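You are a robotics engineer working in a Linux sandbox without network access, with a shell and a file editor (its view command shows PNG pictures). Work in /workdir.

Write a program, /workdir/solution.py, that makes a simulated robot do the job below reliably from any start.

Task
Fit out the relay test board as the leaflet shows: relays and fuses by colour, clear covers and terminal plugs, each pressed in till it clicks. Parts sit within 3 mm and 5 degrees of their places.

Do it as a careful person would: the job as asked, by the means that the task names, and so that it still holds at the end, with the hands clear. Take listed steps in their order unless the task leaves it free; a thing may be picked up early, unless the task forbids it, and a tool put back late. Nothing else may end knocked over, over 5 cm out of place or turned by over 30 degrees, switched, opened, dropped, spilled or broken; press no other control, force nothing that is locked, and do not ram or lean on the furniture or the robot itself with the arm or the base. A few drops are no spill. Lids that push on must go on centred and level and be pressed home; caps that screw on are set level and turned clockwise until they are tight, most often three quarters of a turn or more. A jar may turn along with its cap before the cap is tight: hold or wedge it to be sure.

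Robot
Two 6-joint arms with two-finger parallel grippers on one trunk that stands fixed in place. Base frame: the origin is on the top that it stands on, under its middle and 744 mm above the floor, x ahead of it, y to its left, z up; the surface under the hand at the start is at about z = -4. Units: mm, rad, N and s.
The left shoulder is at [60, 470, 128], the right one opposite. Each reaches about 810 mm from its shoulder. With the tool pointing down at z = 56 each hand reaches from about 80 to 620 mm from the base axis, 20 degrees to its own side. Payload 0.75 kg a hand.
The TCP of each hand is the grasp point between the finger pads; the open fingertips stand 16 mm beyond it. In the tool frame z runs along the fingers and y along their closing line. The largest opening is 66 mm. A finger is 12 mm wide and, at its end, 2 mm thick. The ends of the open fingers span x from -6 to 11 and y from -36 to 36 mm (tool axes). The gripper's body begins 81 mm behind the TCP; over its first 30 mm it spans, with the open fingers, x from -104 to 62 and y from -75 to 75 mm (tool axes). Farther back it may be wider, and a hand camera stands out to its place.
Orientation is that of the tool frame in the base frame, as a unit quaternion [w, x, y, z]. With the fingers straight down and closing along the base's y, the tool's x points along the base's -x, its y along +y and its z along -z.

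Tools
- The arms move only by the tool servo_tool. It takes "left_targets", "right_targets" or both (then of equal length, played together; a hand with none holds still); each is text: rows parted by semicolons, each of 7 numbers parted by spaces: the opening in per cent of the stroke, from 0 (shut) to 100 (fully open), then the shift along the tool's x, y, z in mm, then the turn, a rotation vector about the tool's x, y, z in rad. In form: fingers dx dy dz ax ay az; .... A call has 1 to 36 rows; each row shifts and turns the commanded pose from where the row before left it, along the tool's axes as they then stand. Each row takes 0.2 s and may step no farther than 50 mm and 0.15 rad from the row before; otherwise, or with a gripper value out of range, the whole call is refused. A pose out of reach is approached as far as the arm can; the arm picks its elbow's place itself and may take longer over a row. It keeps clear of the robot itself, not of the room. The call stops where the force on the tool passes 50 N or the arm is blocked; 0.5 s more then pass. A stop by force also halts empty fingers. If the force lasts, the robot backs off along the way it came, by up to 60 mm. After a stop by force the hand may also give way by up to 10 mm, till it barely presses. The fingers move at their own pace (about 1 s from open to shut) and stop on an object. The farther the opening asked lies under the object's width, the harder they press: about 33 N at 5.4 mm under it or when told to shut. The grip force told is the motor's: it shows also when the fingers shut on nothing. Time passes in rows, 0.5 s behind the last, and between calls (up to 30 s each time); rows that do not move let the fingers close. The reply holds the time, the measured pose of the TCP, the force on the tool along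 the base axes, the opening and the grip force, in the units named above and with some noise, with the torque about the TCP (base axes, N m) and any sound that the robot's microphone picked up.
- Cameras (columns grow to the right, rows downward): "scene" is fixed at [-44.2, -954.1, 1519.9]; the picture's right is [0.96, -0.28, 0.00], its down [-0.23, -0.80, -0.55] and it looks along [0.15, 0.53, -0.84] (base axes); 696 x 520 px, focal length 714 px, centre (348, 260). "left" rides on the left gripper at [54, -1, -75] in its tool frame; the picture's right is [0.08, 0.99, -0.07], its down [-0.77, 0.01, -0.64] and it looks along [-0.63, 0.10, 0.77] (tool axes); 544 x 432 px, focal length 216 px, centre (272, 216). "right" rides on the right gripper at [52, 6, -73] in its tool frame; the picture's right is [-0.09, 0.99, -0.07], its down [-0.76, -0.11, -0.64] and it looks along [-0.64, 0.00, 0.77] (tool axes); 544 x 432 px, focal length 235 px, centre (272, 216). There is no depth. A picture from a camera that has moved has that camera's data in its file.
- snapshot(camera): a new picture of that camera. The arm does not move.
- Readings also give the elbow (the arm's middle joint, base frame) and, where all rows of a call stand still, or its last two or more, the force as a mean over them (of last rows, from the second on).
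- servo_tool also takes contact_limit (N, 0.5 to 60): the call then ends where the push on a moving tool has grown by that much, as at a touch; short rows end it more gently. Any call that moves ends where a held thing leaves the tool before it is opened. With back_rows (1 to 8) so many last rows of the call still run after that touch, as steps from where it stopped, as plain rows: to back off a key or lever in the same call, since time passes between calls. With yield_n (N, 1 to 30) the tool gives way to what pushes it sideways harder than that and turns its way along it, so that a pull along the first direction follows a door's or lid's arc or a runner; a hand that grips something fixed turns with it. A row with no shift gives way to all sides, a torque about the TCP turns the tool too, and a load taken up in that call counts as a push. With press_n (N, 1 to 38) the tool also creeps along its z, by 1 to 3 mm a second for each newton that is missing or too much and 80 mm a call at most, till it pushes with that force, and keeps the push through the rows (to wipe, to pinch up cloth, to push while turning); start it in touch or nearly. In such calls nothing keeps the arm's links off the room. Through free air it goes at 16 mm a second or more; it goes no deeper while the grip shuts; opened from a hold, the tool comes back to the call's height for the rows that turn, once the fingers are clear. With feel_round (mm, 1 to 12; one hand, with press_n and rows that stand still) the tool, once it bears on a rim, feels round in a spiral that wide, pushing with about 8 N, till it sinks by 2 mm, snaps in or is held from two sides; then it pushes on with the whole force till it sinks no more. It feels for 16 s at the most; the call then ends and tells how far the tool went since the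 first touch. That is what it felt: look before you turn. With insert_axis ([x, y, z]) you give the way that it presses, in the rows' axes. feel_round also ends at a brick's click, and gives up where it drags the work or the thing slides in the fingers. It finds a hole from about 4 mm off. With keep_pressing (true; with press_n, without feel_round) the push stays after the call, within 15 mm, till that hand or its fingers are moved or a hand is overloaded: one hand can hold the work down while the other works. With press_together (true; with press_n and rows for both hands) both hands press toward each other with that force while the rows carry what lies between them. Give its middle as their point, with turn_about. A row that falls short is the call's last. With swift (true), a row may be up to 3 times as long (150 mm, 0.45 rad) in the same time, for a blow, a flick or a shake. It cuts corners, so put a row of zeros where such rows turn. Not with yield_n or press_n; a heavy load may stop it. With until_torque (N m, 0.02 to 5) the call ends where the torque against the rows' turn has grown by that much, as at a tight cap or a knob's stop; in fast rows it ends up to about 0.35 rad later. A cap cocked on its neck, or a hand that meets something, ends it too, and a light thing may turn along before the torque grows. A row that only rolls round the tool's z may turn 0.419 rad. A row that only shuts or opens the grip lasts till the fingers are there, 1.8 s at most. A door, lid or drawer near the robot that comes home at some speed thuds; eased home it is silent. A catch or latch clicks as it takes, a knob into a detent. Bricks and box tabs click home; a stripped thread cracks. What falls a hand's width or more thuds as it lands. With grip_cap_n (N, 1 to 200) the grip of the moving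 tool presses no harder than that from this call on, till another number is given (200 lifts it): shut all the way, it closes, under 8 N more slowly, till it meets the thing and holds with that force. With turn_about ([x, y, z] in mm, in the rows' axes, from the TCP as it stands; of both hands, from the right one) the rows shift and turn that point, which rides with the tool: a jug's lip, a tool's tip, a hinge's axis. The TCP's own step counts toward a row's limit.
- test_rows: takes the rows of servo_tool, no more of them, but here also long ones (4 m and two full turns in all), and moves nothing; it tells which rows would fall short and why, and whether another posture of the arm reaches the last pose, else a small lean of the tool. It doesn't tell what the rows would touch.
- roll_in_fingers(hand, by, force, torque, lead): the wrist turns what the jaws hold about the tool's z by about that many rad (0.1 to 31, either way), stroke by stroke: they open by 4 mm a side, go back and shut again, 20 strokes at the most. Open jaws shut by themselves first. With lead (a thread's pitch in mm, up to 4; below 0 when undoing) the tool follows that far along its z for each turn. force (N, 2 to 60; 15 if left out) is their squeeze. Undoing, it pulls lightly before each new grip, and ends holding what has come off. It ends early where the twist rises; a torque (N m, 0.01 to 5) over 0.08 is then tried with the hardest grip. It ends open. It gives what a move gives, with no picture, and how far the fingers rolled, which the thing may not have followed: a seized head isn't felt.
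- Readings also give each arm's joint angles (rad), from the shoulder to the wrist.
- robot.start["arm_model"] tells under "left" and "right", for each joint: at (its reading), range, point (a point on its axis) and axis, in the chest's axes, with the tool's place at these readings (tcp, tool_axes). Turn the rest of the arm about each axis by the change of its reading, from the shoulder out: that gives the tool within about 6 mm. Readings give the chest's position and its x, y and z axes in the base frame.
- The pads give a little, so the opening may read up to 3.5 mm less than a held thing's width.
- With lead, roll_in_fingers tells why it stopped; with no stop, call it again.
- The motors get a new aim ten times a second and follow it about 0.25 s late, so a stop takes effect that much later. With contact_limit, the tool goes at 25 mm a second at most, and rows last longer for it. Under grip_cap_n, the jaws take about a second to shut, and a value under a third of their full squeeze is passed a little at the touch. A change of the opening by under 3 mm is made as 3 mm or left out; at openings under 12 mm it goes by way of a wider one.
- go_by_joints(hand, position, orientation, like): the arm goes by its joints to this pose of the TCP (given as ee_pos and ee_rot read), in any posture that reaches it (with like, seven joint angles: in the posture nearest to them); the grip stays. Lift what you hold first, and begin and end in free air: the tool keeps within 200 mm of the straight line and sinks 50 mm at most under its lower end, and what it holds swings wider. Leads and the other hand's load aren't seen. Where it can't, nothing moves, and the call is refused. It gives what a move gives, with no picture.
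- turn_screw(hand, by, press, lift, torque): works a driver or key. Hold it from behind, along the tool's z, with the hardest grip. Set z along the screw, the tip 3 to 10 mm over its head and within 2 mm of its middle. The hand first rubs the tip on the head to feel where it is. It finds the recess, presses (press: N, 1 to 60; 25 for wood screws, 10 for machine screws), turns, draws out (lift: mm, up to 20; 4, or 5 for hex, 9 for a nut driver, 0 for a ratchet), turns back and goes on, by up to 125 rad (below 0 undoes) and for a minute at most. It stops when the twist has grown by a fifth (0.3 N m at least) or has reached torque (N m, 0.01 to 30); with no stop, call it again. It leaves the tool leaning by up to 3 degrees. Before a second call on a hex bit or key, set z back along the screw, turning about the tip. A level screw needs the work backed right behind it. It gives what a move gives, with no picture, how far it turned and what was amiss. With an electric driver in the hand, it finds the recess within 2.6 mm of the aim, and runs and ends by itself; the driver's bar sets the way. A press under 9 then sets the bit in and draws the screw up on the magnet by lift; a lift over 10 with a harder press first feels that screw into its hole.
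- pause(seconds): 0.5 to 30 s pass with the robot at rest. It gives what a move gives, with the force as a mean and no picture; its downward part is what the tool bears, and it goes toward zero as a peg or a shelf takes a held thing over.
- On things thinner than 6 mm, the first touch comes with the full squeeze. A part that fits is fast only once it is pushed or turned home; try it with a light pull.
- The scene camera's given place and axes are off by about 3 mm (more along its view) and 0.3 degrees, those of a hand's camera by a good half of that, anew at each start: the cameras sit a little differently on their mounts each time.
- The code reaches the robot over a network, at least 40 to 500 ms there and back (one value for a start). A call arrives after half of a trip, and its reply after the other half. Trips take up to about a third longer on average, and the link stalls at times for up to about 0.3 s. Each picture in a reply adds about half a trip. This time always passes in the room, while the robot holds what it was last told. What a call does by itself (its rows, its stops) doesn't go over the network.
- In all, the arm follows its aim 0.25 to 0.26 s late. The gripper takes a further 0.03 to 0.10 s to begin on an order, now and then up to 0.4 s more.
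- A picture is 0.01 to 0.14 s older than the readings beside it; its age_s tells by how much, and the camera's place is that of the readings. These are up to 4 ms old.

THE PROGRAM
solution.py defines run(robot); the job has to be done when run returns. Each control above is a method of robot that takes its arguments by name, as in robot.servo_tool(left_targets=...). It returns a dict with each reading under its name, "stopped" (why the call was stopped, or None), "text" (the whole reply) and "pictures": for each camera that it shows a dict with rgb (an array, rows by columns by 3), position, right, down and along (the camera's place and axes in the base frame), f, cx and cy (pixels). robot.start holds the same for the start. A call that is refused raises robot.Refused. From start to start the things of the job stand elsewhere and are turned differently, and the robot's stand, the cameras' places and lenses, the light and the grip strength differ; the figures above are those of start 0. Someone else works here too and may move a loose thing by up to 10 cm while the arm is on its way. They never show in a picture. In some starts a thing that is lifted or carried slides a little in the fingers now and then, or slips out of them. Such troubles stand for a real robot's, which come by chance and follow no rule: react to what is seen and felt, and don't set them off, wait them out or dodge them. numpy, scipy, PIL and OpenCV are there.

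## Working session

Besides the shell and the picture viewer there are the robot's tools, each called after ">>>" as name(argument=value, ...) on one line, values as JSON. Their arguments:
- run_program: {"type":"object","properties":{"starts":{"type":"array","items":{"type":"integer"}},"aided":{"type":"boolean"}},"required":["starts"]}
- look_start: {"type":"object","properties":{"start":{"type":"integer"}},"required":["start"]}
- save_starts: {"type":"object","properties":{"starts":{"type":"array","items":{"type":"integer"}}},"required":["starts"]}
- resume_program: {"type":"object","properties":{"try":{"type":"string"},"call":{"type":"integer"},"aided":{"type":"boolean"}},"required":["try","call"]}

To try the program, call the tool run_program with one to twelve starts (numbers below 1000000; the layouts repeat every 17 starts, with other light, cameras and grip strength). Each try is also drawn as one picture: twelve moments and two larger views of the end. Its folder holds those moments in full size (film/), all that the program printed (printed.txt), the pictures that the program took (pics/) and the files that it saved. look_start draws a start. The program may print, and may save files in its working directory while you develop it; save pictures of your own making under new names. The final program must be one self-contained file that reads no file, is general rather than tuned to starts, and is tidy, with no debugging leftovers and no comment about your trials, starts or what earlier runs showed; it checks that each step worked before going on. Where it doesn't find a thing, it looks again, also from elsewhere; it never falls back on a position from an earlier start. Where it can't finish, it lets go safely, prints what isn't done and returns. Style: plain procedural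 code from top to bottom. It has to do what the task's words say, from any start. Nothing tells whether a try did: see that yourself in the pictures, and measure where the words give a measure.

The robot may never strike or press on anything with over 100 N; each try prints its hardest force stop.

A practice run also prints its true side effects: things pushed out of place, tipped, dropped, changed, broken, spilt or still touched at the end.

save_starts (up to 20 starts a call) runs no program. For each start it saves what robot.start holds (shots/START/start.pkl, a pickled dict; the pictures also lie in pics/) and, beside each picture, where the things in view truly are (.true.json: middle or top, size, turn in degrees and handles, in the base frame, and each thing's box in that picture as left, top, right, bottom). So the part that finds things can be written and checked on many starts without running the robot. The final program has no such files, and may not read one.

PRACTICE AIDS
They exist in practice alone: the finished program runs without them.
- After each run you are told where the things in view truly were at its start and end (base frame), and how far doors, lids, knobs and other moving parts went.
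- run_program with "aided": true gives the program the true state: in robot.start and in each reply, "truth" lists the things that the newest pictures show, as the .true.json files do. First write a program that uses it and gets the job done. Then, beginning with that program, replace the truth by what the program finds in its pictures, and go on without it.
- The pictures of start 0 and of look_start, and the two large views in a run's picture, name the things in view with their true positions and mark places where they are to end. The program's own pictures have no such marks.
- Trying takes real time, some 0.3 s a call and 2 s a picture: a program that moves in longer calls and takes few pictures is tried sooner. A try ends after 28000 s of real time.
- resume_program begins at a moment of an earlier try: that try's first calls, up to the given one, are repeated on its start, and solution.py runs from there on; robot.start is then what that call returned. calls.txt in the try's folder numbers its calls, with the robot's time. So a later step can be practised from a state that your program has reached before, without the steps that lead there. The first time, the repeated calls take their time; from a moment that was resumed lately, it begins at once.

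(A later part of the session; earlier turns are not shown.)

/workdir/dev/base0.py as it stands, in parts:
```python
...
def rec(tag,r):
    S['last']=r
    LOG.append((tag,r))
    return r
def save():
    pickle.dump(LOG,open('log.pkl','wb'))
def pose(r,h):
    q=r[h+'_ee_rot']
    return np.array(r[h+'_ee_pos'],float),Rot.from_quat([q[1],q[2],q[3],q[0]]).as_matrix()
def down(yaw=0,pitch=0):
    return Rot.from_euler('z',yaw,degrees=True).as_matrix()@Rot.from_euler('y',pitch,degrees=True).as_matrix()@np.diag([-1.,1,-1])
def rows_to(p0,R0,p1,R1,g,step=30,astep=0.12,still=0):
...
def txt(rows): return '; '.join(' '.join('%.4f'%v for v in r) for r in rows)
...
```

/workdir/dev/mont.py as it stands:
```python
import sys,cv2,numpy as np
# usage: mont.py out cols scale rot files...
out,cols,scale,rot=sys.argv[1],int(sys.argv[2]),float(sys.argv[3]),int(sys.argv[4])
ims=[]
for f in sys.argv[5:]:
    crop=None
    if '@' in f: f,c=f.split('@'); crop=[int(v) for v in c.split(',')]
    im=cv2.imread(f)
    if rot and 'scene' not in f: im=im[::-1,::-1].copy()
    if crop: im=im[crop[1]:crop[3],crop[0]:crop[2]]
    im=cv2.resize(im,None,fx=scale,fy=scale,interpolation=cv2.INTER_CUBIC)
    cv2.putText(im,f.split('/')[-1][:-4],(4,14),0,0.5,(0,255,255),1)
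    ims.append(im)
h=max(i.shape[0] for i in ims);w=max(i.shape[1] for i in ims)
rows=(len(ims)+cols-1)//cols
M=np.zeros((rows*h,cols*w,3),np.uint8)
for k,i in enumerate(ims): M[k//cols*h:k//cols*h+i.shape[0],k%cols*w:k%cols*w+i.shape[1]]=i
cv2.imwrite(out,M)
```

View /workdir/tmp/a.png

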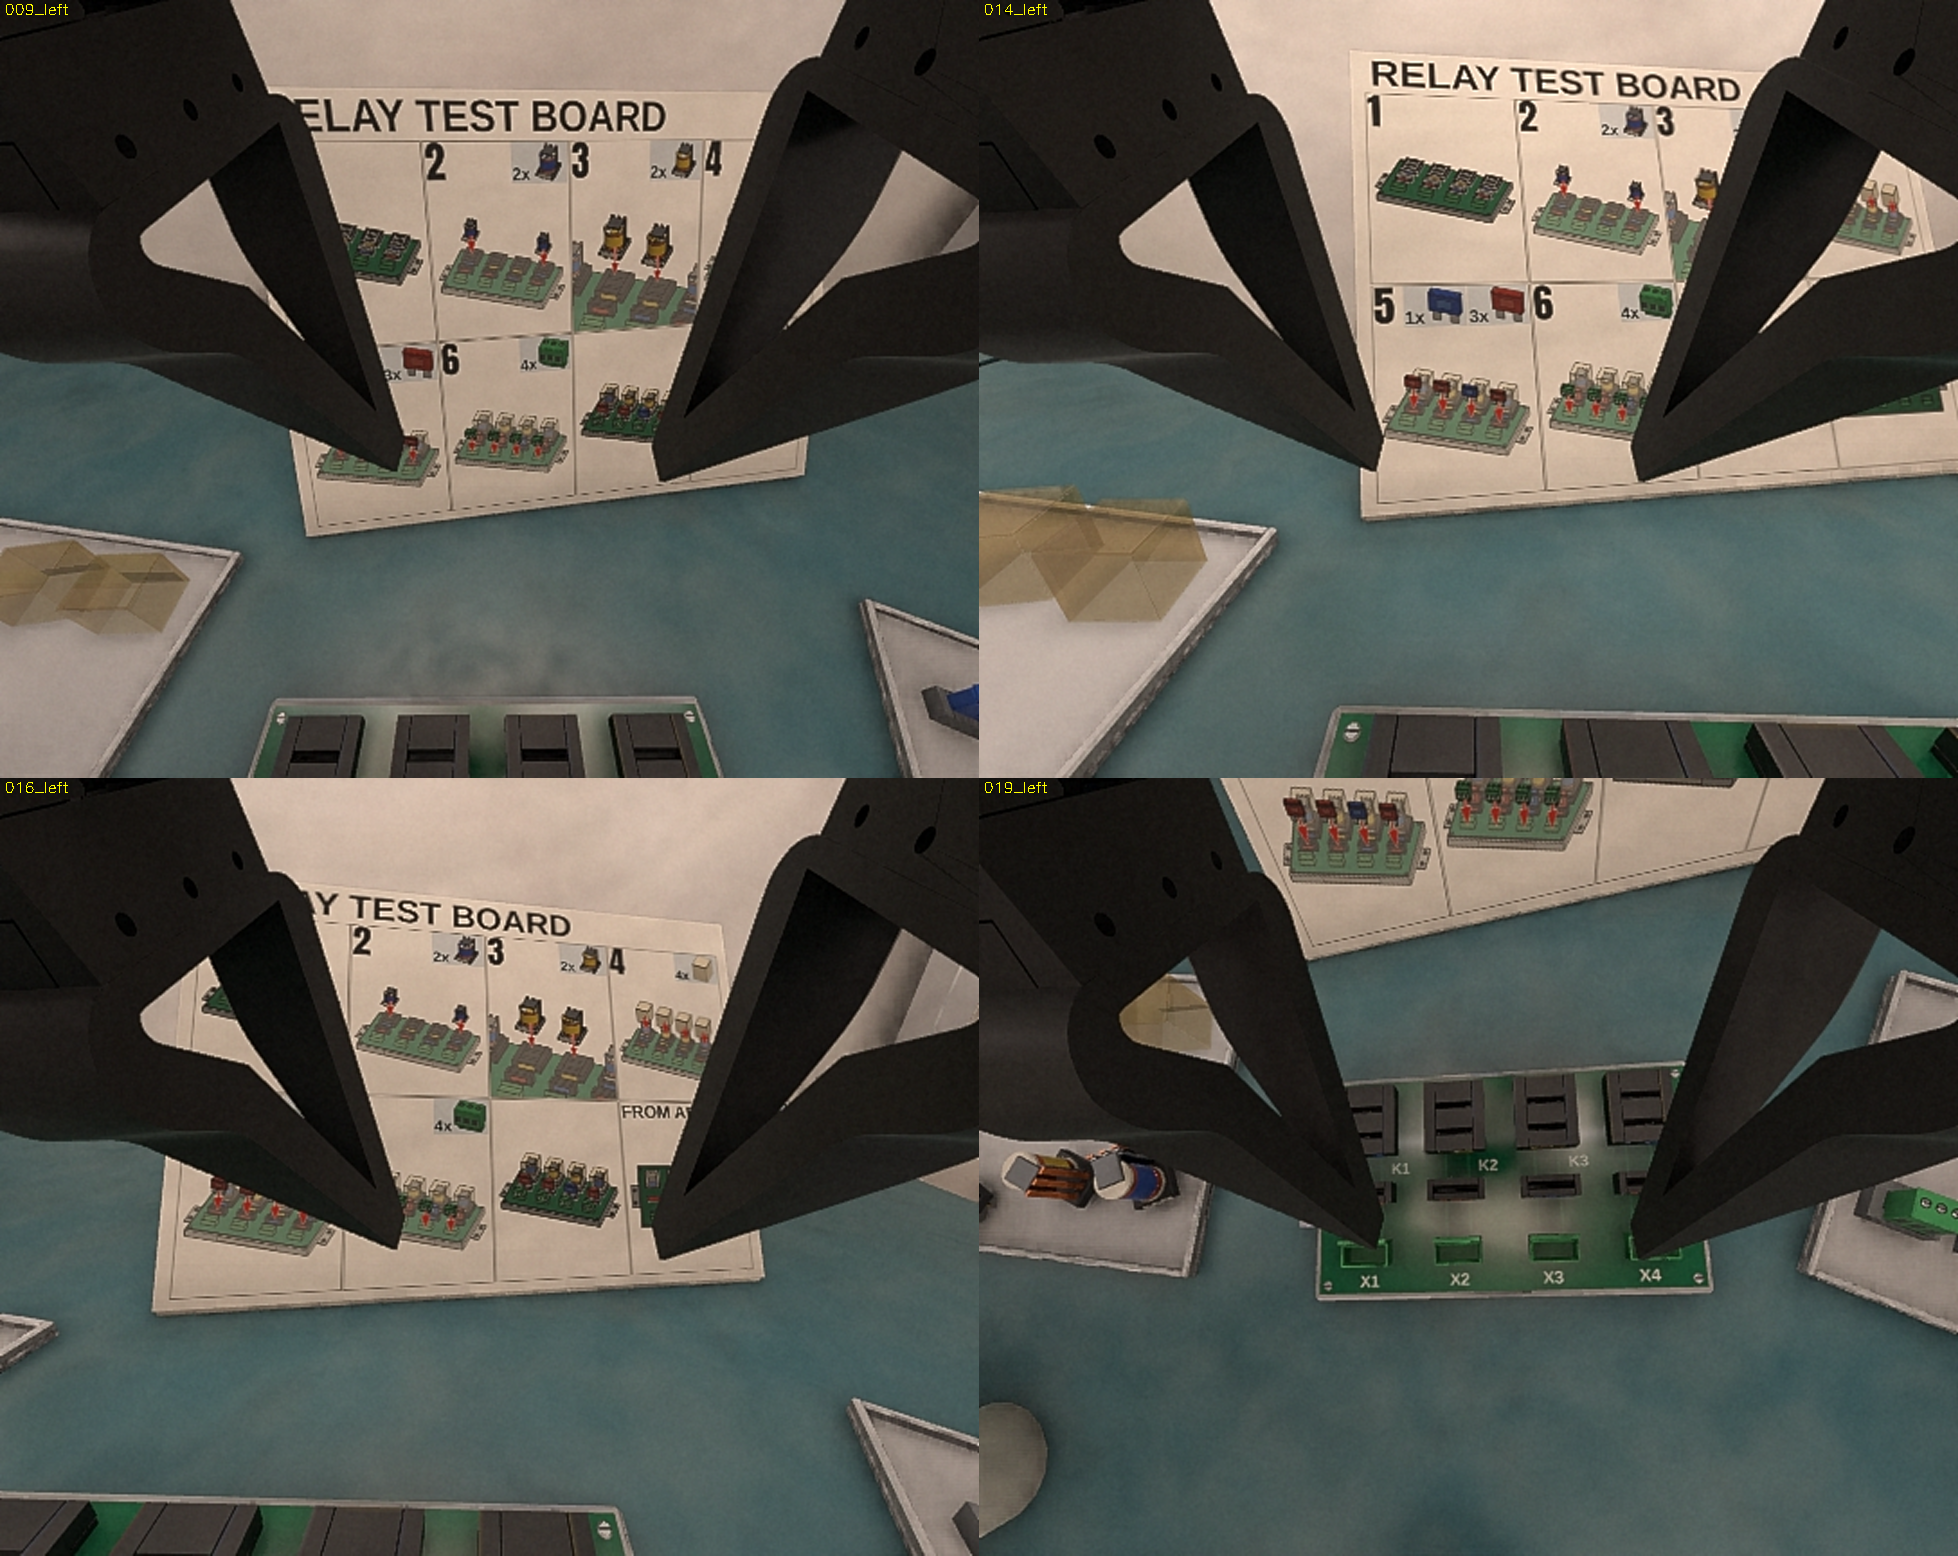

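View /workdir/tmp/b.png

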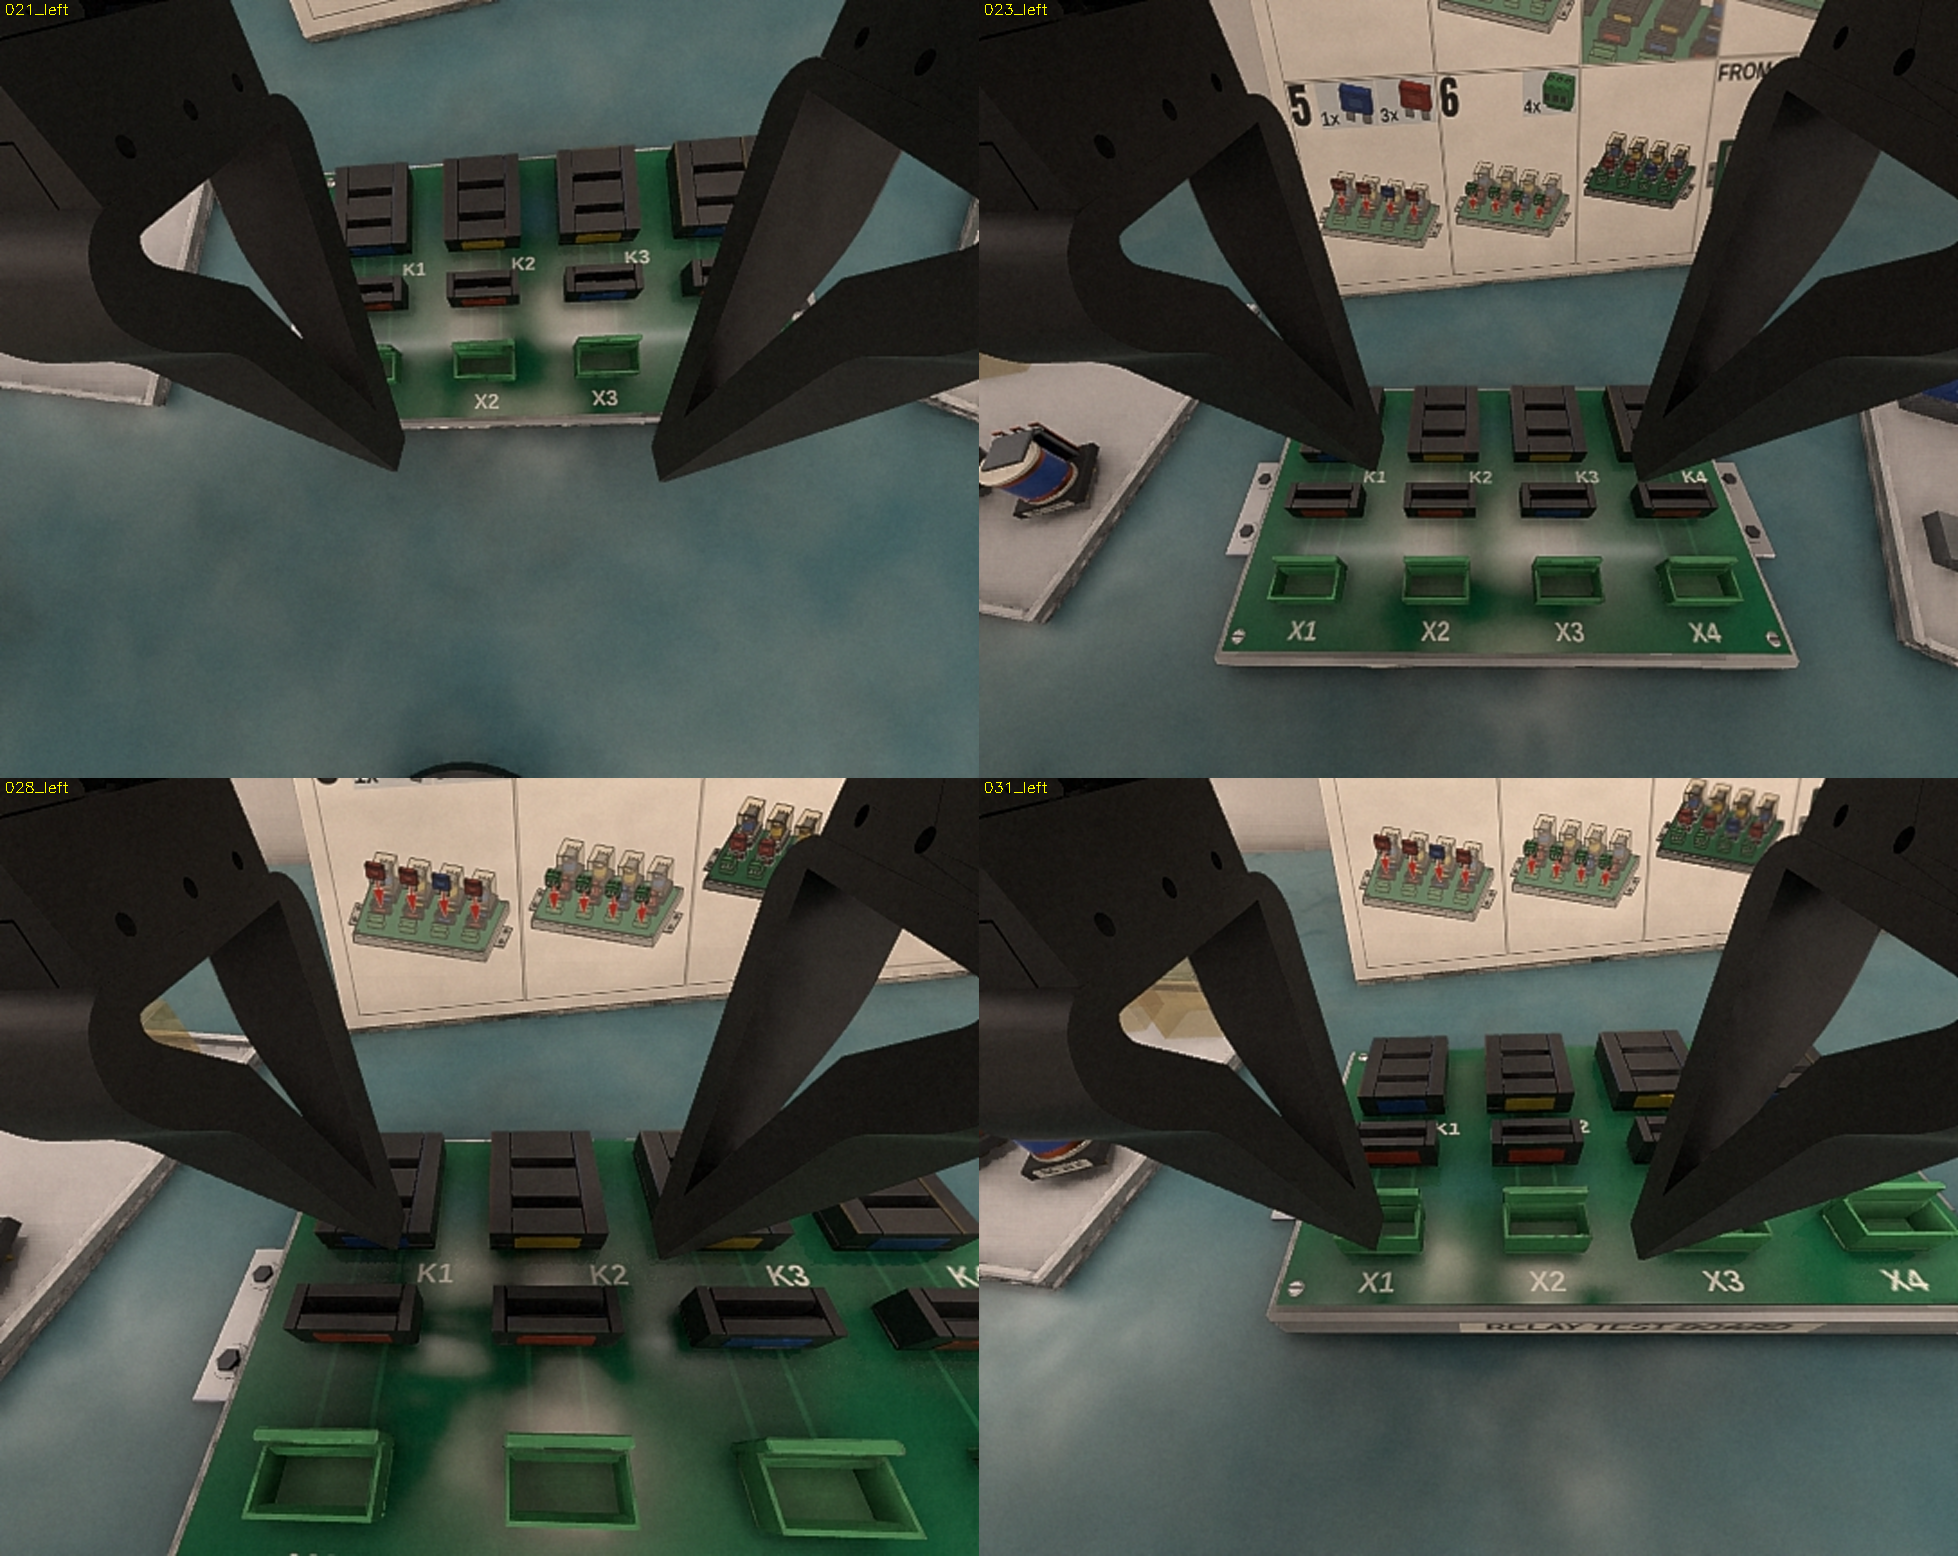

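View /workdir/tmp/c.png

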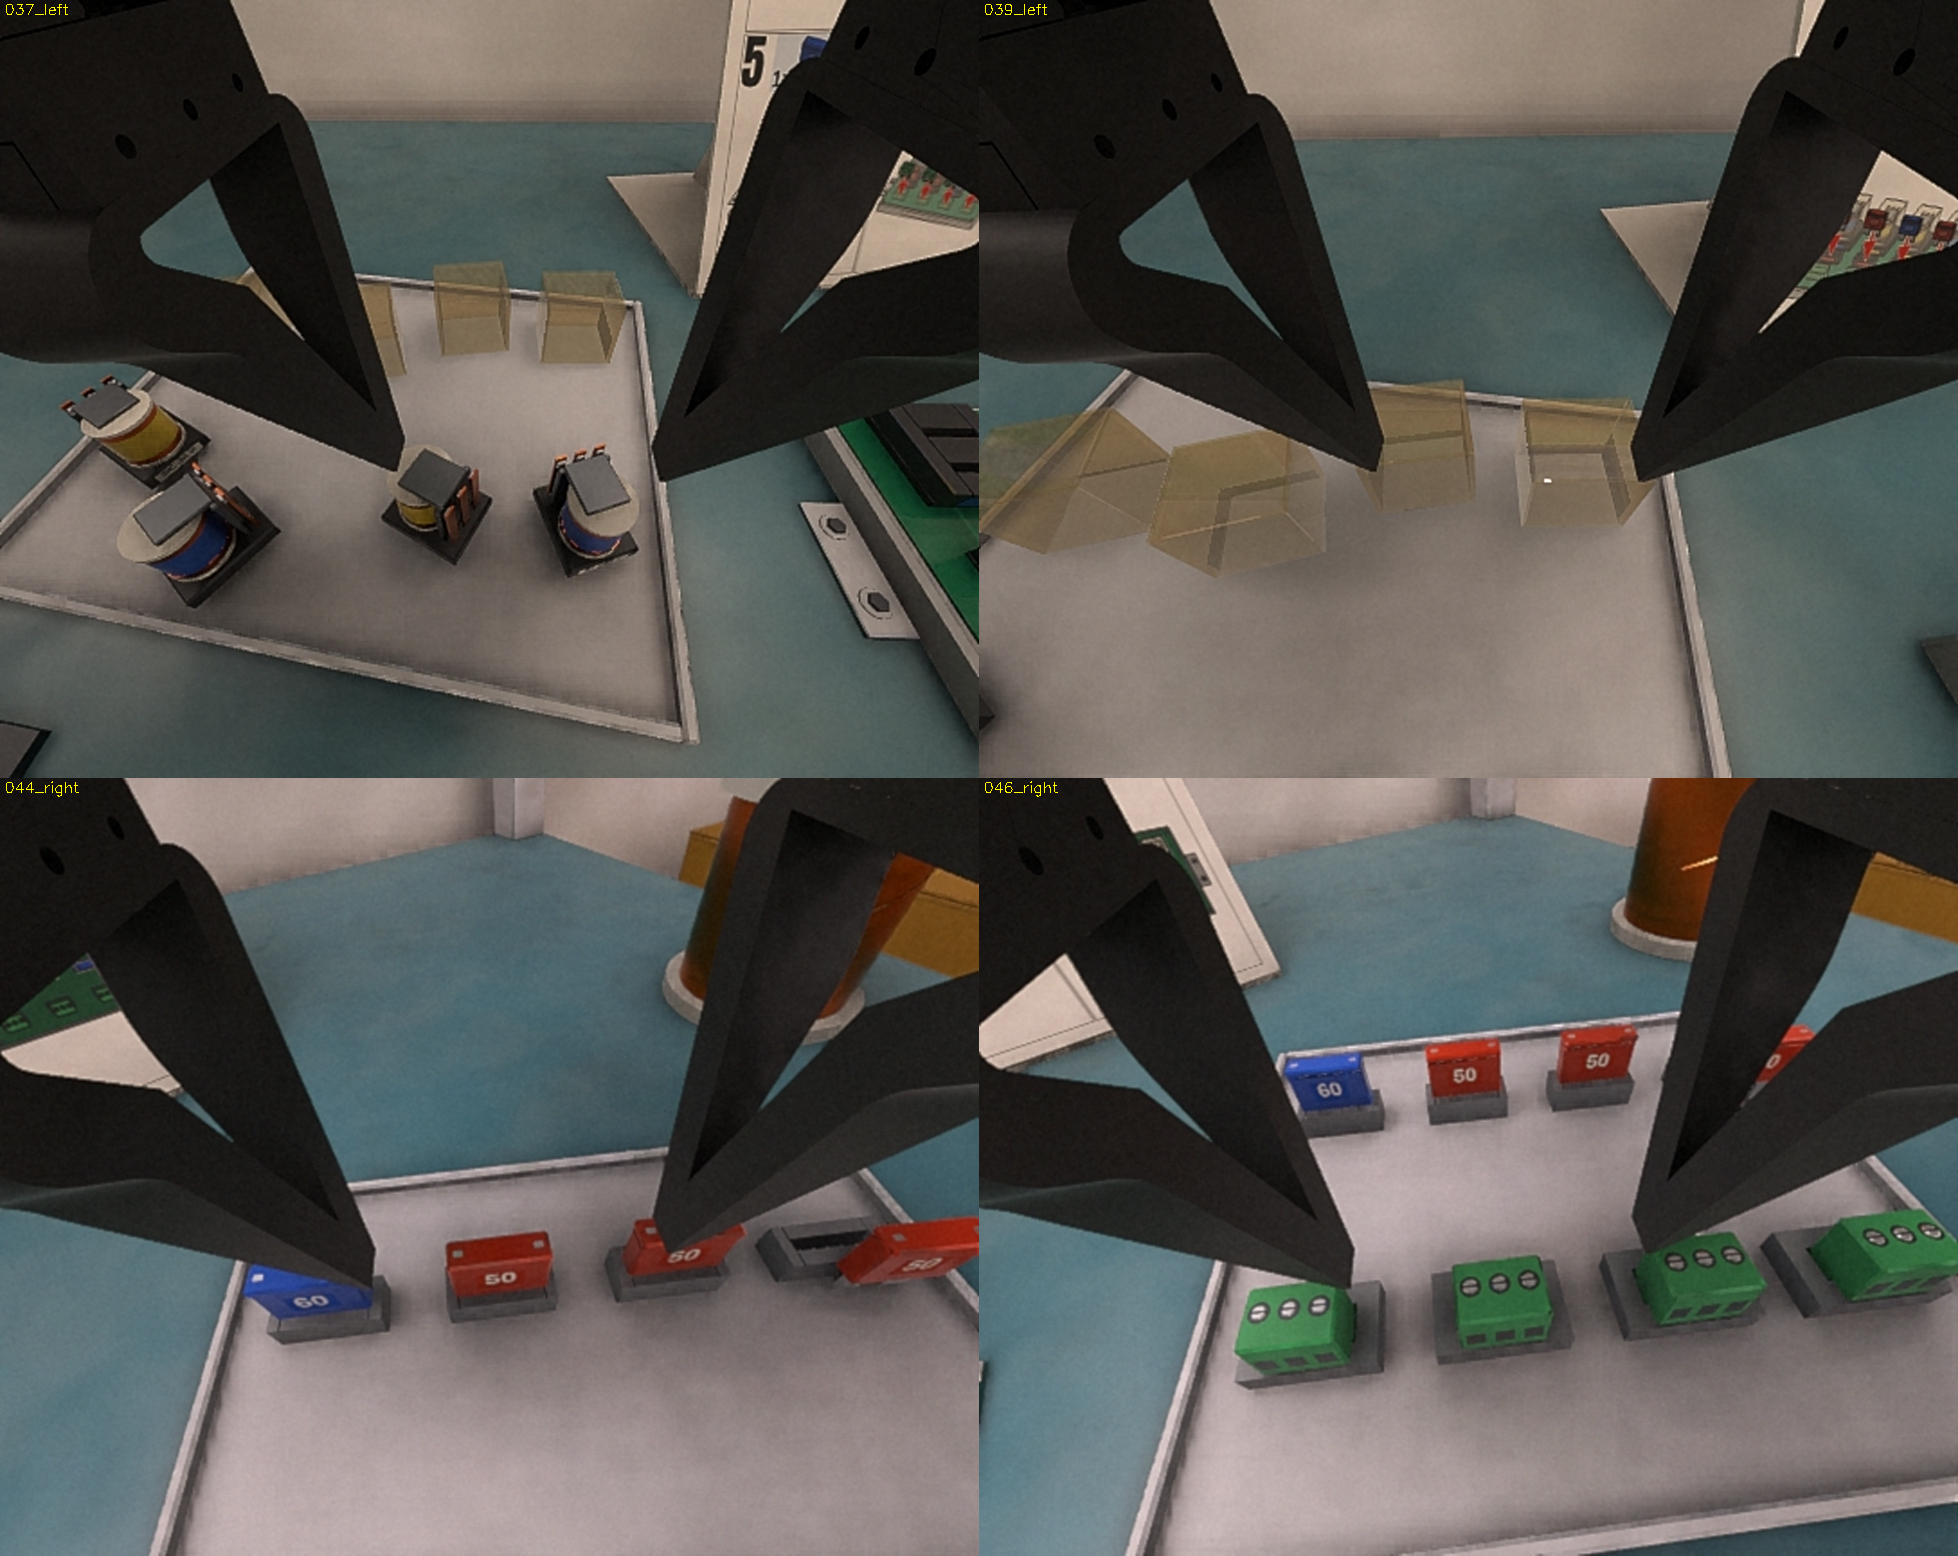

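```bash
cd /workdir
cat dev/base0.py - > solution.py <<'E'
C={}
def go(robot,h,p,R,g=100,tag='',**kw):
    p0,R0=C[h]; p=np.array(p,float)
    r=robot.servo_tool(**{h+'_targets':txt(rows_to(p0,R0,p,R,g))},**kw)
    C[h]=(p,R); r['cmd']=(p,R); rec(tag,r); show(r,h,tag); return r
def show(r,h,tag):
    p,R=C[h];p1,R1=pose(r,h)
    print(tag,np.round(p,1),'err',np.round(p1-p,1),np.round(Rot.from_matrix(R1@R.T).as_rotvec(degrees=True),2),'F',r[h+'_wrist_force'],r[h+'_joint angles'],r['stopped'] or '')
def path(robot,h,poses,g=100,tag=''):
    rows=[]
    for p,R in poses:
        rows+=rows_to(*C[h],p,R,g,step=49,astep=0.149); C[h]=(p,R)
    r=robot.servo_tool(**{h+'_targets':txt(rows)}); r['cmd']=C[h]; rec(tag,r); show(r,h,tag); return r
def run(robot):
    rec('start',robot.start)
    for h in ('left','right'): C[h]=pose(robot.start,h)
    t=time.time()
    go(robot,'right',[300,-330,220],down())
    P=np.array([280,20,90.])
    go(robot,'left',P,down(),tag='go')
    for i in range(2): go(robot,'left',P,down(),tag='same')
    r=robot.pause(seconds=5); show(r,'left','pause')
    for ax in range(3):
        for d in [1.5]*5+[-1.5]*9+[1.5]*4:
            P=P.copy();P[ax]+=d
            go(robot,'left',P,down(),tag='s%d'%ax)
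    rng=np.random.default_rng(0)
    for i in range(6):
        P=np.array([280,20,90.])+rng.uniform(-20,20,3)
        go(robot,'left',P,down(),tag='go')
        ps=[]
        for k in range(16):
            a=(1-k/16)*(-1)**k
            ps.append((P+a*np.array([7,0,8.]),Rot.from_rotvec(a*np.array([0.03,0.0,0.03])).as_matrix()@down()))
        path(robot,'left',ps+[(P,down())],tag='dith')
    print('real',time.time()-t)
    save()
E
```

```text
(no output)
```

>>> run_program(starts=[0])

```text
start 0: the program ran to its end; ended at 109 s after 71 calls; force stops 0; side effects: none; picture: runs/004_start0/film.png
truly, at the start (base frame, mm): blue relay middle [222.0, 337.0, 19.0], turned -119.0 degrees; yellow relay middle [256.0, 386.0, 19.0], turned -21.0 degrees; yellow relay middle [245.0, 262.0, 19.0], turned 159.0 degrees; blue relay middle [248.0, 209.0, 19.0], turned -64.0 degrees; relay cover middle [323.0, 383.0, 18.0], turned -159.0 degrees; relay cover middle [324.0, 318.0, 18.0], turned 21.0 degrees; relay cover middle [351.0, 267.0, 18.0], turned 15.0 degrees; relay cover middle [351.0, 213.0, 18.0], turned -172.0 degrees; red fuse middle [331.0, -296.0, 16.0], turned -108.0 degrees; red fuse middle [316.0, -344.0, 16.0], turned -108.0 degrees; blue fuse middle [347.0, -248.0, 16.0], turned -108.0 degrees; red fuse middle [287.0, -399.0, 15.0], turned 70.0 degrees; terminal plug middle [246.0, -269.0, 12.0], turned -108.0 degrees; terminal plug middle [230.0, -317.0, 12.0], turned -108.0 degrees; terminal plug middle [215.0, -365.0, 12.0], turned -108.0 degrees; fuse tray middle [281.0, -306.0, 4.0], turned -108.0 degrees
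truly, at the end (base frame, mm): blue relay middle [222.0, 337.0, 19.0], turned -119.0 degrees; yellow relay middle [256.0, 386.0, 19.0], turned -21.0 degrees; yellow relay middle [245.0, 262.0, 19.0], turned 159.0 degrees; blue relay middle [248.0, 209.0, 19.0], turned -64.0 degrees; relay cover middle [323.0, 383.0, 18.0], turned -159.0 degrees; relay cover middle [324.0, 318.0, 18.0], turned 21.0 degrees; relay cover middle [351.0, 267.0, 18.0], turned 15.0 degrees; relay cover middle [351.0, 213.0, 18.0], turned -172.0 degrees; red fuse middle [331.0, -296.0, 16.0], turned -108.0 degrees; red fuse middle [316.0, -344.0, 16.0], turned -108.0 degrees; blue fuse middle [347.0, -248.0, 16.0], turned -108.0 degrees; red fuse middle [287.0, -399.0, 15.0], turned 70.0 degrees; terminal plug middle [262.0, -220.0, 12.0], turned -108.0 degrees; terminal plug middle [246.0, -269.0, 12.0], turned -108.0 degrees; terminal plug middle [230.0, -317.0, 12.0], turned -108.0 degrees; terminal plug middle [215.0, -365.0, 12.0], turned -108.0 degrees
 ] [ 0.46  0.11 -0.11] F [4.4, -9.0, 0.8] [1.117, 0.564, 0.0, 1.232, -0.002, 1.354, 1.115] 
s2 [280.   20.   85.5] err [ 0.2 -0.4 -3.2] [ 0.34  0.   -0.11] F [3.9, -9.4, 0.9] [1.117, 0.564, 0.0, 1.236, -0.002, 1.351, 1.115] 
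s2 [280.  20.  84.] err [ 0.1 -0.8 -2.3] [ 0.34  0.   -0.11] F [4.1, -8.5, 1.3] [1.117, 0.564, 0.0, 1.237, -0.002, 1.346, 1.115] 
s2 [280.   20.   85.5] err [-0.1 -0.4 -4.3] [ 0.34  0.   -0.11] F [4.0, -8.5, 0.6] [1.117, 0.564, 0.0, 1.239, -0.002, 1.346, 1.115] 
s2 [280.  20.  87.] err [ 0.  -0.4 -5.8] [ 0.34  0.   -0.11] F [1.8, -3.7, -2.6] [1.117, 0.564, 0.0, 1.239, -0.002, 1.346, 1.115] 
s2 [280.   20.   88.5] err [-0.4  0.6 -7.5] [ 0.57  0.11 -0.11] F [0.1, -0.2, -3.3] [1.117, 0.564, 0.0, 1.239, -0.002, 1.351, 1.115] 
s2 [280.  20.  90.] err [-0.3  0.5 -7.5] [ 0.8   0.23 -0.11] F [-0.9, 1.7, -3.9] [1.117, 0.564, 0.0, 1.234, -0.002, 1.358, 1.115] 
go [285.5  10.8  71.6] err [-1.9  1.4  2.5] [ 0.23 -0.11 -0.11] F [-4.9, 9.7, -0.2] [1.117, 0.599, 0.0, 1.203, -0.002, 1.344, 1.115] 
dith [285.5  10.8  71.6] err [ 0.3  0.  -2.5] [ 0.57 -0.11  0.11] F [1.4, -2.7, 0.5] [1.115, 0.614, 0.0, 1.194, -0.005, 1.342, 1.119] 
go [260.7  32.5 106.5] err [ 0.9 -2.5 -8.1] [0.8 0.  0. ] F [4.7, -10.8, -1.2] [1.143, 0.49, 0.0, 1.304, -0.005, 1.361, 1.145] 
dith [260.7  32.5 106.5] err [ 0.7  0.6 -6.2] [ 0.69 -0.11  0.23] F [3.4, -6.4, -0.5] [1.141, 0.476, 0.0, 1.319, -0.005, 1.356, 1.145] 
go [284.3  29.2  91.7] err [-1.2  3.1  1.9] [ 0.23 -0.23  0.46] F [-3.6, 9.0, -0.3] [1.101, 0.513, 0.0, 1.283, -0.005, 1.347, 1.11] 
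dith [284.3  29.2  91.7] err [-0.7  1.3 -3.3] [0.69 0.11 0.11] F [-2.6, 5.9, -2.7] [1.101, 0.532, 0.0, 1.269, -0.003, 1.354, 1.103] 
go [297.4  32.6  70.1] err [ 0.7 -1.   6.2] [ 0.   -0.34  0.34] F [0.2, -0.2, 3.0] [1.075, 0.552, 0.0, 1.276, -0.003, 1.311, 1.08] 
dith [297.4  32.6  70.1] err [ 0.3  1.7 -2.5] [ 0.69 -0.11  0.23] F [2.7, -2.2, -1.6] [1.075, 0.562, 0.0, 1.29, -0.007, 1.3, 1.079] 
go [294.3   1.3  99.2] err [-0.4  2.3  2.8] [ 0.23 -0.46  0.11] F [-5.5, 10.8, -1.8] [1.108, 0.625, 0.0, 1.061, -0.007, 1.456, 1.11] 
dith [294.3   1.3  99.2] err [-1.3  1.  -5.8] [0.92 0.23 0.11] F [-0.7, 1.8, -2.7] [1.11, 0.646, 0.0, 1.054, -0.003, 1.457, 1.112] 
go [267.   34.5  91.7] err [ 1.5  1.5 -6.6] [1.15 0.34 0.11] F [5.3, -12.3, -0.6] [1.124, 0.501, 0.0, 1.333, -0.003, 1.33, 1.126] 
dith [267.   34.5  91.7] err [-0.9  2.1 -6.1] [1.15 0.   0.23] F [1.8, -6.0, -0.8] [1.131, 0.49, 0.0, 1.347, -0.009, 1.321, 1.136] 
real 59.83875298500061
```

```bash
cd /workdir && cat runs/004_start0/printed.txt | sed 's/  */ /g; s/, /,/g'
```

```text
 [ 300. -330. 220.] err [1.4 0. 0. ] [-0.11 0.46 -0.11] F [6.6,4.6,2.9] [0.524,-0.258,0.0,1.874,0.003,1.534,0.524] 
go [280. 20. 90.] err [1.7 0.2 7.3] [-0.23 -0.23 -0.23] F [0.6,-1.1,3.8] [1.114,0.543,0.0,1.22,-0.002,1.375,1.11] 
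same [280. 20. 90.] err [1.7 0.2 5.9] [-0.11 -0.23 -0.23] F [-1.7,2.6,2.8] [1.114,0.545,0.0,1.22,-0.002,1.374,1.11] 
same [280. 20. 90.] err [1.7 0.2 5.9] [-0.11 -0.23 -0.23] F [-1.2,2.1,3.0] [1.114,0.545,0.0,1.22,-0.002,1.374,1.11] 
pause [280. 20. 90.] err [1.7 0.2 5.9] [-0.11 -0.23 -0.23] F [-0.9,2.7,2.5] [1.114,0.545,0.0,1.22,-0.002,1.374,1.11] 
s0 [281.5 20. 90. ] err [0.3 0.3 4.6] [ 0. -0.23 -0.23] F [-2.8,4.1,1.1] [1.114,0.548,0.0,1.22,-0.002,1.374,1.11] 
s0 [283. 20. 90.] err [-0.8 0.7 3.3] [ 0.23 -0.11 -0.23] F [-4.4,6.9,0.7] [1.112,0.55,0.0,1.22,-0.002,1.374,1.11] 
s0 [284.5 20. 90. ] err [-1.5 -0.1 2.1] [ 0.23 -0.11 -0.11] F [-6.0,10.3,-1.4] [1.112,0.555,0.0,1.215,-0.002,1.374,1.11] 
s0 [286. 20. 90.] err [-1.6 0.4 1.7] [ 0.23 -0.11 0. ] F [-4.0,7.7,-0.3] [1.108,0.557,0.0,1.215,-0.002,1.374,1.108] 
s0 [287.5 20. 90. ] err [-0.9 1.4 1.9] [ 0.23 -0.11 0. ] F [-4.6,9.1,-0.5] [1.105,0.557,0.0,1.213,-0.002,1.374,1.103] 
s0 [286. 20. 90.] err [0.6 1.4 1.9] [ 0.23 -0.11 0. ] F [-3.6,5.0,1.6] [1.105,0.557,0.0,1.213,-0.002,1.374,1.103] 
s0 [284.5 20. 90. ] err [2.1 0.9 1.9] [ 0. -0.23 0. ] F [2.3,-3.1,2.2] [1.105,0.557,0.0,1.215,-0.002,1.37,1.105] 
s0 [283. 20. 90.] err [1.6 0.3 0.3] [ 0.11 -0.11 0. ] F [2.8,-6.0,2.4] [1.108,0.557,0.0,1.22,-0.002,1.365,1.108] 
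s0 [281.5 20. 90. ] err [ 2.3 0.8 -0.8] [ 0.23 -0.11 0. ] F [4.6,-6.9,1.5] [1.11,0.557,0.0,1.223,-0.002,1.365,1.108] 
s0 [280. 20. 90.] err [ 1.9 0. -1.3] [ 0.23 -0.11 -0.11] F [2.7,-5.5,1.1] [1.114,0.557,0.0,1.225,-0.002,1.363,1.112] 
s0 [278.5 20. 90. ] err [ 2.3 0.6 -3.2] [0.34 0. 0. ] F [4.8,-7.9,1.6] [1.115,0.557,0.0,1.232,-0.002,1.36,1.115] 
s0 [277. 20. 90.] err [ 2.2 0.5 -3.6] [ 0.46 0.11 -0.11] F [4.5,-8.2,1.1] [1.119,0.557,0.0,1.234,-0.002,1.36,1.117] 
s0 [275.5 20. 90. ] err [ 2.4 0.4 -4.2] [0.57 0.11 0. ] F [5.6,-8.4,0.5] [1.121,0.557,0.0,1.236,-0.002,1.36,1.119] 
s0 [274. 20. 90.] err [ 2.4 0.5 -5.8] [0.69 0.23 0. ] F [5.5,-10.9,-0.6] [1.122,0.557,0.0,1.241,-0.002,1.358,1.122] 
s0 [275.5 20. 90. ] err [ 0.9 0.5 -5.8] [0.69 0.23 0. ] F [4.0,-7.3,-0.6] [1.122,0.557,0.0,1.241,-0.002,1.358,1.122] 
s0 [277. 20. 90.] err [-0.6 0.5 -5.9] [0.69 0.23 0. ] F [3.6,-6.8,0.4] [1.122,0.557,0.0,1.241,-0.002,1.358,1.122] 
s0 [278.5 20. 90. ] err [-0.5 1.5 -6. ] [0.69 0.23 0. ] F [1.0,-2.0,-1.3] [1.119,0.557,0.0,1.241,-0.002,1.358,1.119] 
s0 [280. 20. 90.] err [-1.2 1.8 -5.8] [0.69 0.23 0. ] F [-1.3,2.2,-2.9] [1.117,0.557,0.0,1.241,-0.002,1.358,1.117] 
s1 [280. 21.5 90. ] err [ 0.3 1.1 -5.9] [0.69 0.23 0. ] F [0.5,-2.5,-1.8] [1.115,0.557,0.0,1.241,-0.002,1.358,1.114] 
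s1 [280. 23. 90.] err [ 0.3 -0.2 -6.1] [0.8 0.23 0. ] F [5.1,-11.9,0.1] [1.115,0.557,0.0,1.241,-0.002,1.358,1.114] 
s1 [280. 24.5 90. ] err [-0.4 -0.4 -8.8] [ 1.03 0.34 -0.11] F [6.9,-13.2,-0.1] [1.114,0.557,0.0,1.251,-0.002,1.353,1.112] 
s1 [280. 26. 90.] err [-0.2 -0.6 -8.7] [ 1.03 0.34 -0.11] F [6.7,-13.8,-0.8] [1.114,0.552,0.0,1.258,-0.002,1.349,1.112] 
s1 [280. 27.5 90. ] err [ 0. -0.9 -8.1] [ 1.03 0.34 -0.11] F [6.1,-14.2,-1.1] [1.112,0.548,0.0,1.264,-0.002,1.349,1.11] 
s1 [280. 26. 90.] err [-0.1 0.9 -8.6] [1.03 0.34 0. ] F [3.0,-4.5,-3.5] [1.112,0.548,0.0,1.265,-0.002,1.346,1.11] 
s1 [280. 24.5 90. ] err [ 0.1 0.7 -7. ] [0.69 0.23 0. ] F [-2.4,2.3,-3.9] [1.112,0.548,0.0,1.26,-0.002,1.347,1.11] 
s1 [280. 23. 90.] err [ 0.9 1.2 -4.8] [0.46 0.11 0. ] F [-1.9,4.5,-3.9] [1.112,0.548,0.0,1.251,-0.002,1.351,1.11] 
s1 [280. 21.5 90. ] err [ 1.3 1.6 -3.1] [0.34 0. 0. ] F [-2.5,5.7,-2.2] [1.112,0.548,0.0,1.246,-0.002,1.353,1.11] 
s1 [280. 20. 90.] err [ 1.1 1.6 -1.1] [ 0.11 -0.11 -0.11] F [-3.3,8.6,-2.6] [1.114,0.548,0.0,1.239,-0.002,1.354,1.112] 
s1 [280. 18.5 90. ] err [1.9 0.8 1.1] [-0.23 -0.34 0. ] F [-5.8,10.5,-1.5] [1.114,0.552,0.0,1.225,-0.002,1.36,1.114] 
s1 [280. 17. 90.] err [1.4 0.6 1.4] [-0.23 -0.34 -0.11] F [-5.2,10.2,-1.9] [1.117,0.555,0.0,1.216,-0.002,1.365,1.115] 
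s1 [280. 15.5 90. ] err [1.3 1. 1.3] [-0.11 -0.23 0. ] F [-5.0,10.4,-1.6] [1.117,0.56,0.0,1.211,-0.002,1.368,1.117] 
s1 [280. 14. 90.] err [1.3 1.4 1.4] [-0.23 -0.34 0. ] F [-5.7,11.4,-1.3] [1.119,0.564,0.0,1.206,-0.002,1.368,1.117] 
s1 [280. 15.5 90. ] err [ 1.4 -0.4 1.8] [-0.23 -0.34 0. ] F [0.5,0.5,1.7] [1.119,0.564,0.0,1.203,-0.002,1.37,1.117] 
s1 [280. 17. 90.] err [ 0.9 -0.4 0. ] [ 0.11 -0.11 0. ] F [2.7,-5.1,1.4] [1.119,0.564,0.0,1.21,-0.002,1.37,1.117] 
s1 [280. 18.5 90. ] err [ 0.6 -1. -1.5] [0.34 0. 0. ] F [3.0,-7.3,2.2] [1.119,0.564,0.0,1.213,-0.002,1.368,1.117] 
s1 [280. 20. 90.] err [-0.7 -0.2 -5.5] [0.69 0.23 0. ] F [4.9,-11.8,0.2] [1.119,0.564,0.0,1.227,-0.002,1.363,1.117] 
s2 [280. 20. 91.5] err [-0.7 -0.2 -7. ] [ 0.69 0.23 -0.11] F [3.7,-8.8,-1.8] [1.119,0.564,0.0,1.227,-0.002,1.363,1.117] 
s2 [280. 20. 93.] err [-0.5 0.4 -8.4] [0.92 0.23 0. ] F [0.7,-1.2,-4.2] [1.117,0.564,0.0,1.227,-0.002,1.367,1.115] 
s2 [280. 20. 94.5] err [-0.7 0.7 -9.9] [0.92 0.34 0. ] F [1.2,-2.5,-4.0] [1.117,0.564,0.0,1.227,-0.002,1.368,1.115] 
s2 [280. 20. 96.] err [ -0.5 1.4 -11.4] [1.15 0.46 0. ] F [0.6,-1.6,-5.1] [1.117,0.564,0.0,1.227,-0.002,1.37,1.115] 
s2 [280. 20. 97.5] err [ -0.2 0.8 -11.4] [1.03 0.34 0. ] F [2.5,-4.5,-3.5] [1.117,0.564,0.0,1.222,-0.002,1.375,1.115] 
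s2 [280. 20. 96.] err [-0.3 0.9 -9.9] [1.03 0.34 0. ] F [0.8,-2.4,-4.8] [1.117,0.564,0.0,1.222,-0.002,1.375,1.115] 
s2 [280. 20. 94.5] err [-0.3 0.9 -8.4] [1.03 0.34 0. ] F [1.5,-4.8,-2.7] [1.117,0.564,0.0,1.222,-0.002,1.375,1.115] 
s2 [280. 20. 93.] err [-0.2 0.7 -6.9] [1.03 0.34 0. ] F [1.9,-3.4,-1.6] [1.117,0.564,0.0,1.222,-0.002,1.374,1.115] 
s2 [280. 20. 91.5] err [ 0.3 -0.3 -5.3] [ 0.69 0.23 -0.11] F [5.2,-8.1,-0.3] [1.117,0.564,0.0,1.222,-0.002,1.368,1.115] 
s2 [280. 20. 90.] err [ 0.5 -0.7 -3.8] [ 0.57 0.11 -0.11] F [4.1,-7.9,1.0] [1.117,0.564,0.0,1.222,-0.002,1.367,1.115] 
s2 [280. 20. 88.5] err [ 0.2 0.1 -4.2] [ 0.57 0.11 -0.11] F [5.6,-10.5,1.4] [1.117,0.564,0.0,1.229,-0.002,1.361,1.115] 
s2 [280. 20. 87.] err [ 0.1 -0.5 -4. ] [ 0.46 0.11 -0.11] F [4.4,-9.0,0.8] [1.117,0.564,0.0,1.232,-0.002,1.354,1.115] 
s2 [280. 20. 85.5] err [ 0.2 -0.4 -3.2] [ 0.34 0. -0.11] F [3.9,-9.4,0.9] [1.117,0.564,0.0,1.236,-0.002,1.351,1.115] 
s2 [280. 20. 84.] err [ 0.1 -0.8 -2.3] [ 0.34 0. -0.11] F [4.1,-8.5,1.3] [1.117,0.564,0.0,1.237,-0.002,1.346,1.115] 
s2 [280. 20. 85.5] err [-0.1 -0.4 -4.3] [ 0.34 0. -0.11] F [4.0,-8.5,0.6] [1.117,0.564,0.0,1.239,-0.002,1.346,1.115] 
s2 [280. 20. 87.] err [ 0. -0.4 -5.8] [ 0.34 0. -0.11] F [1.8,-3.7,-2.6] [1.117,0.564,0.0,1.239,-0.002,1.346,1.115] 
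s2 [280. 20. 88.5] err [-0.4 0.6 -7.5] [ 0.57 0.11 -0.11] F [0.1,-0.2,-3.3] [1.117,0.564,0.0,1.239,-0.002,1.351,1.115] 
s2 [280. 20. 90.] err [-0.3 0.5 -7.5] [ 0.8 0.23 -0.11] F [-0.9,1.7,-3.9] [1.117,0.564,0.0,1.234,-0.002,1.358,1.115] 
go [285.5 10.8 71.6] err [-1.9 1.4 2.5] [ 0.23 -0.11 -0.11] F [-4.9,9.7,-0.2] [1.117,0.599,0.0,1.203,-0.002,1.344,1.115] 
dith [285.5 10.8 71.6] err [ 0.3 0. -2.5] [ 0.57 -0.11 0.11] F [1.4,-2.7,0.5] [1.115,0.614,0.0,1.194,-0.005,1.342,1.119] 
go [260.7 32.5 106.5] err [ 0.9 -2.5 -8.1] [0.8 0. 0. ] F [4.7,-10.8,-1.2] [1.143,0.49,0.0,1.304,-0.005,1.361,1.145] 
dith [260.7 32.5 106.5] err [ 0.7 0.6 -6.2] [ 0.69 -0.11 0.23] F [3.4,-6.4,-0.5] [1.141,0.476,0.0,1.319,-0.005,1.356,1.145] 
go [284.3 29.2 91.7] err [-1.2 3.1 1.9] [ 0.23 -0.23 0.46] F [-3.6,9.0,-0.3] [1.101,0.513,0.0,1.283,-0.005,1.347,1.11] 
dith [284.3 29.2 91.7] err [-0.7 1.3 -3.3] [0.69 0.11 0.11] F [-2.6,5.9,-2.7] [1.101,0.532,0.0,1.269,-0.003,1.354,1.103] 
go [297.4 32.6 70.1] err [ 0.7 -1. 6.2] [ 0. -0.34 0.34] F [0.2,-0.2,3.0] [1.075,0.552,0.0,1.276,-0.003,1.311,1.08] 
dith [297.4 32.6 70.1] err [ 0.3 1.7 -2.5] [ 0.69 -0.11 0.23] F [2.7,-2.2,-1.6] [1.075,0.562,0.0,1.29,-0.007,1.3,1.079] 
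go [294.3 1.3 99.2] err [-0.4 2.3 2.8] [ 0.23 -0.46 0.11] F [-5.5,10.8,-1.8] [1.108,0.625,0.0,1.061,-0.007,1.456,1.11] 
dith [294.3 1.3 99.2] err [-1.3 1. -5.8] [0.92 0.23 0.11] F [-0.7,1.8,-2.7] [1.11,0.646,0.0,1.054,-0.003,1.457,1.112] 
go [267. 34.5 91.7] err [ 1.5 1.5 -6.6] [1.15 0.34 0.11] F [5.3,-12.3,-0.6] [1.124,0.501,0.0,1.333,-0.003,1.33,1.126] 
dith [267. 34.5 91.7] err [-0.9 2.1 -6.1] [1.15 0. 0.23] F [1.8,-6.0,-0.8] [1.131,0.49,0.0,1.347,-0.009,1.321,1.136] 
real 59.83875298500061
```

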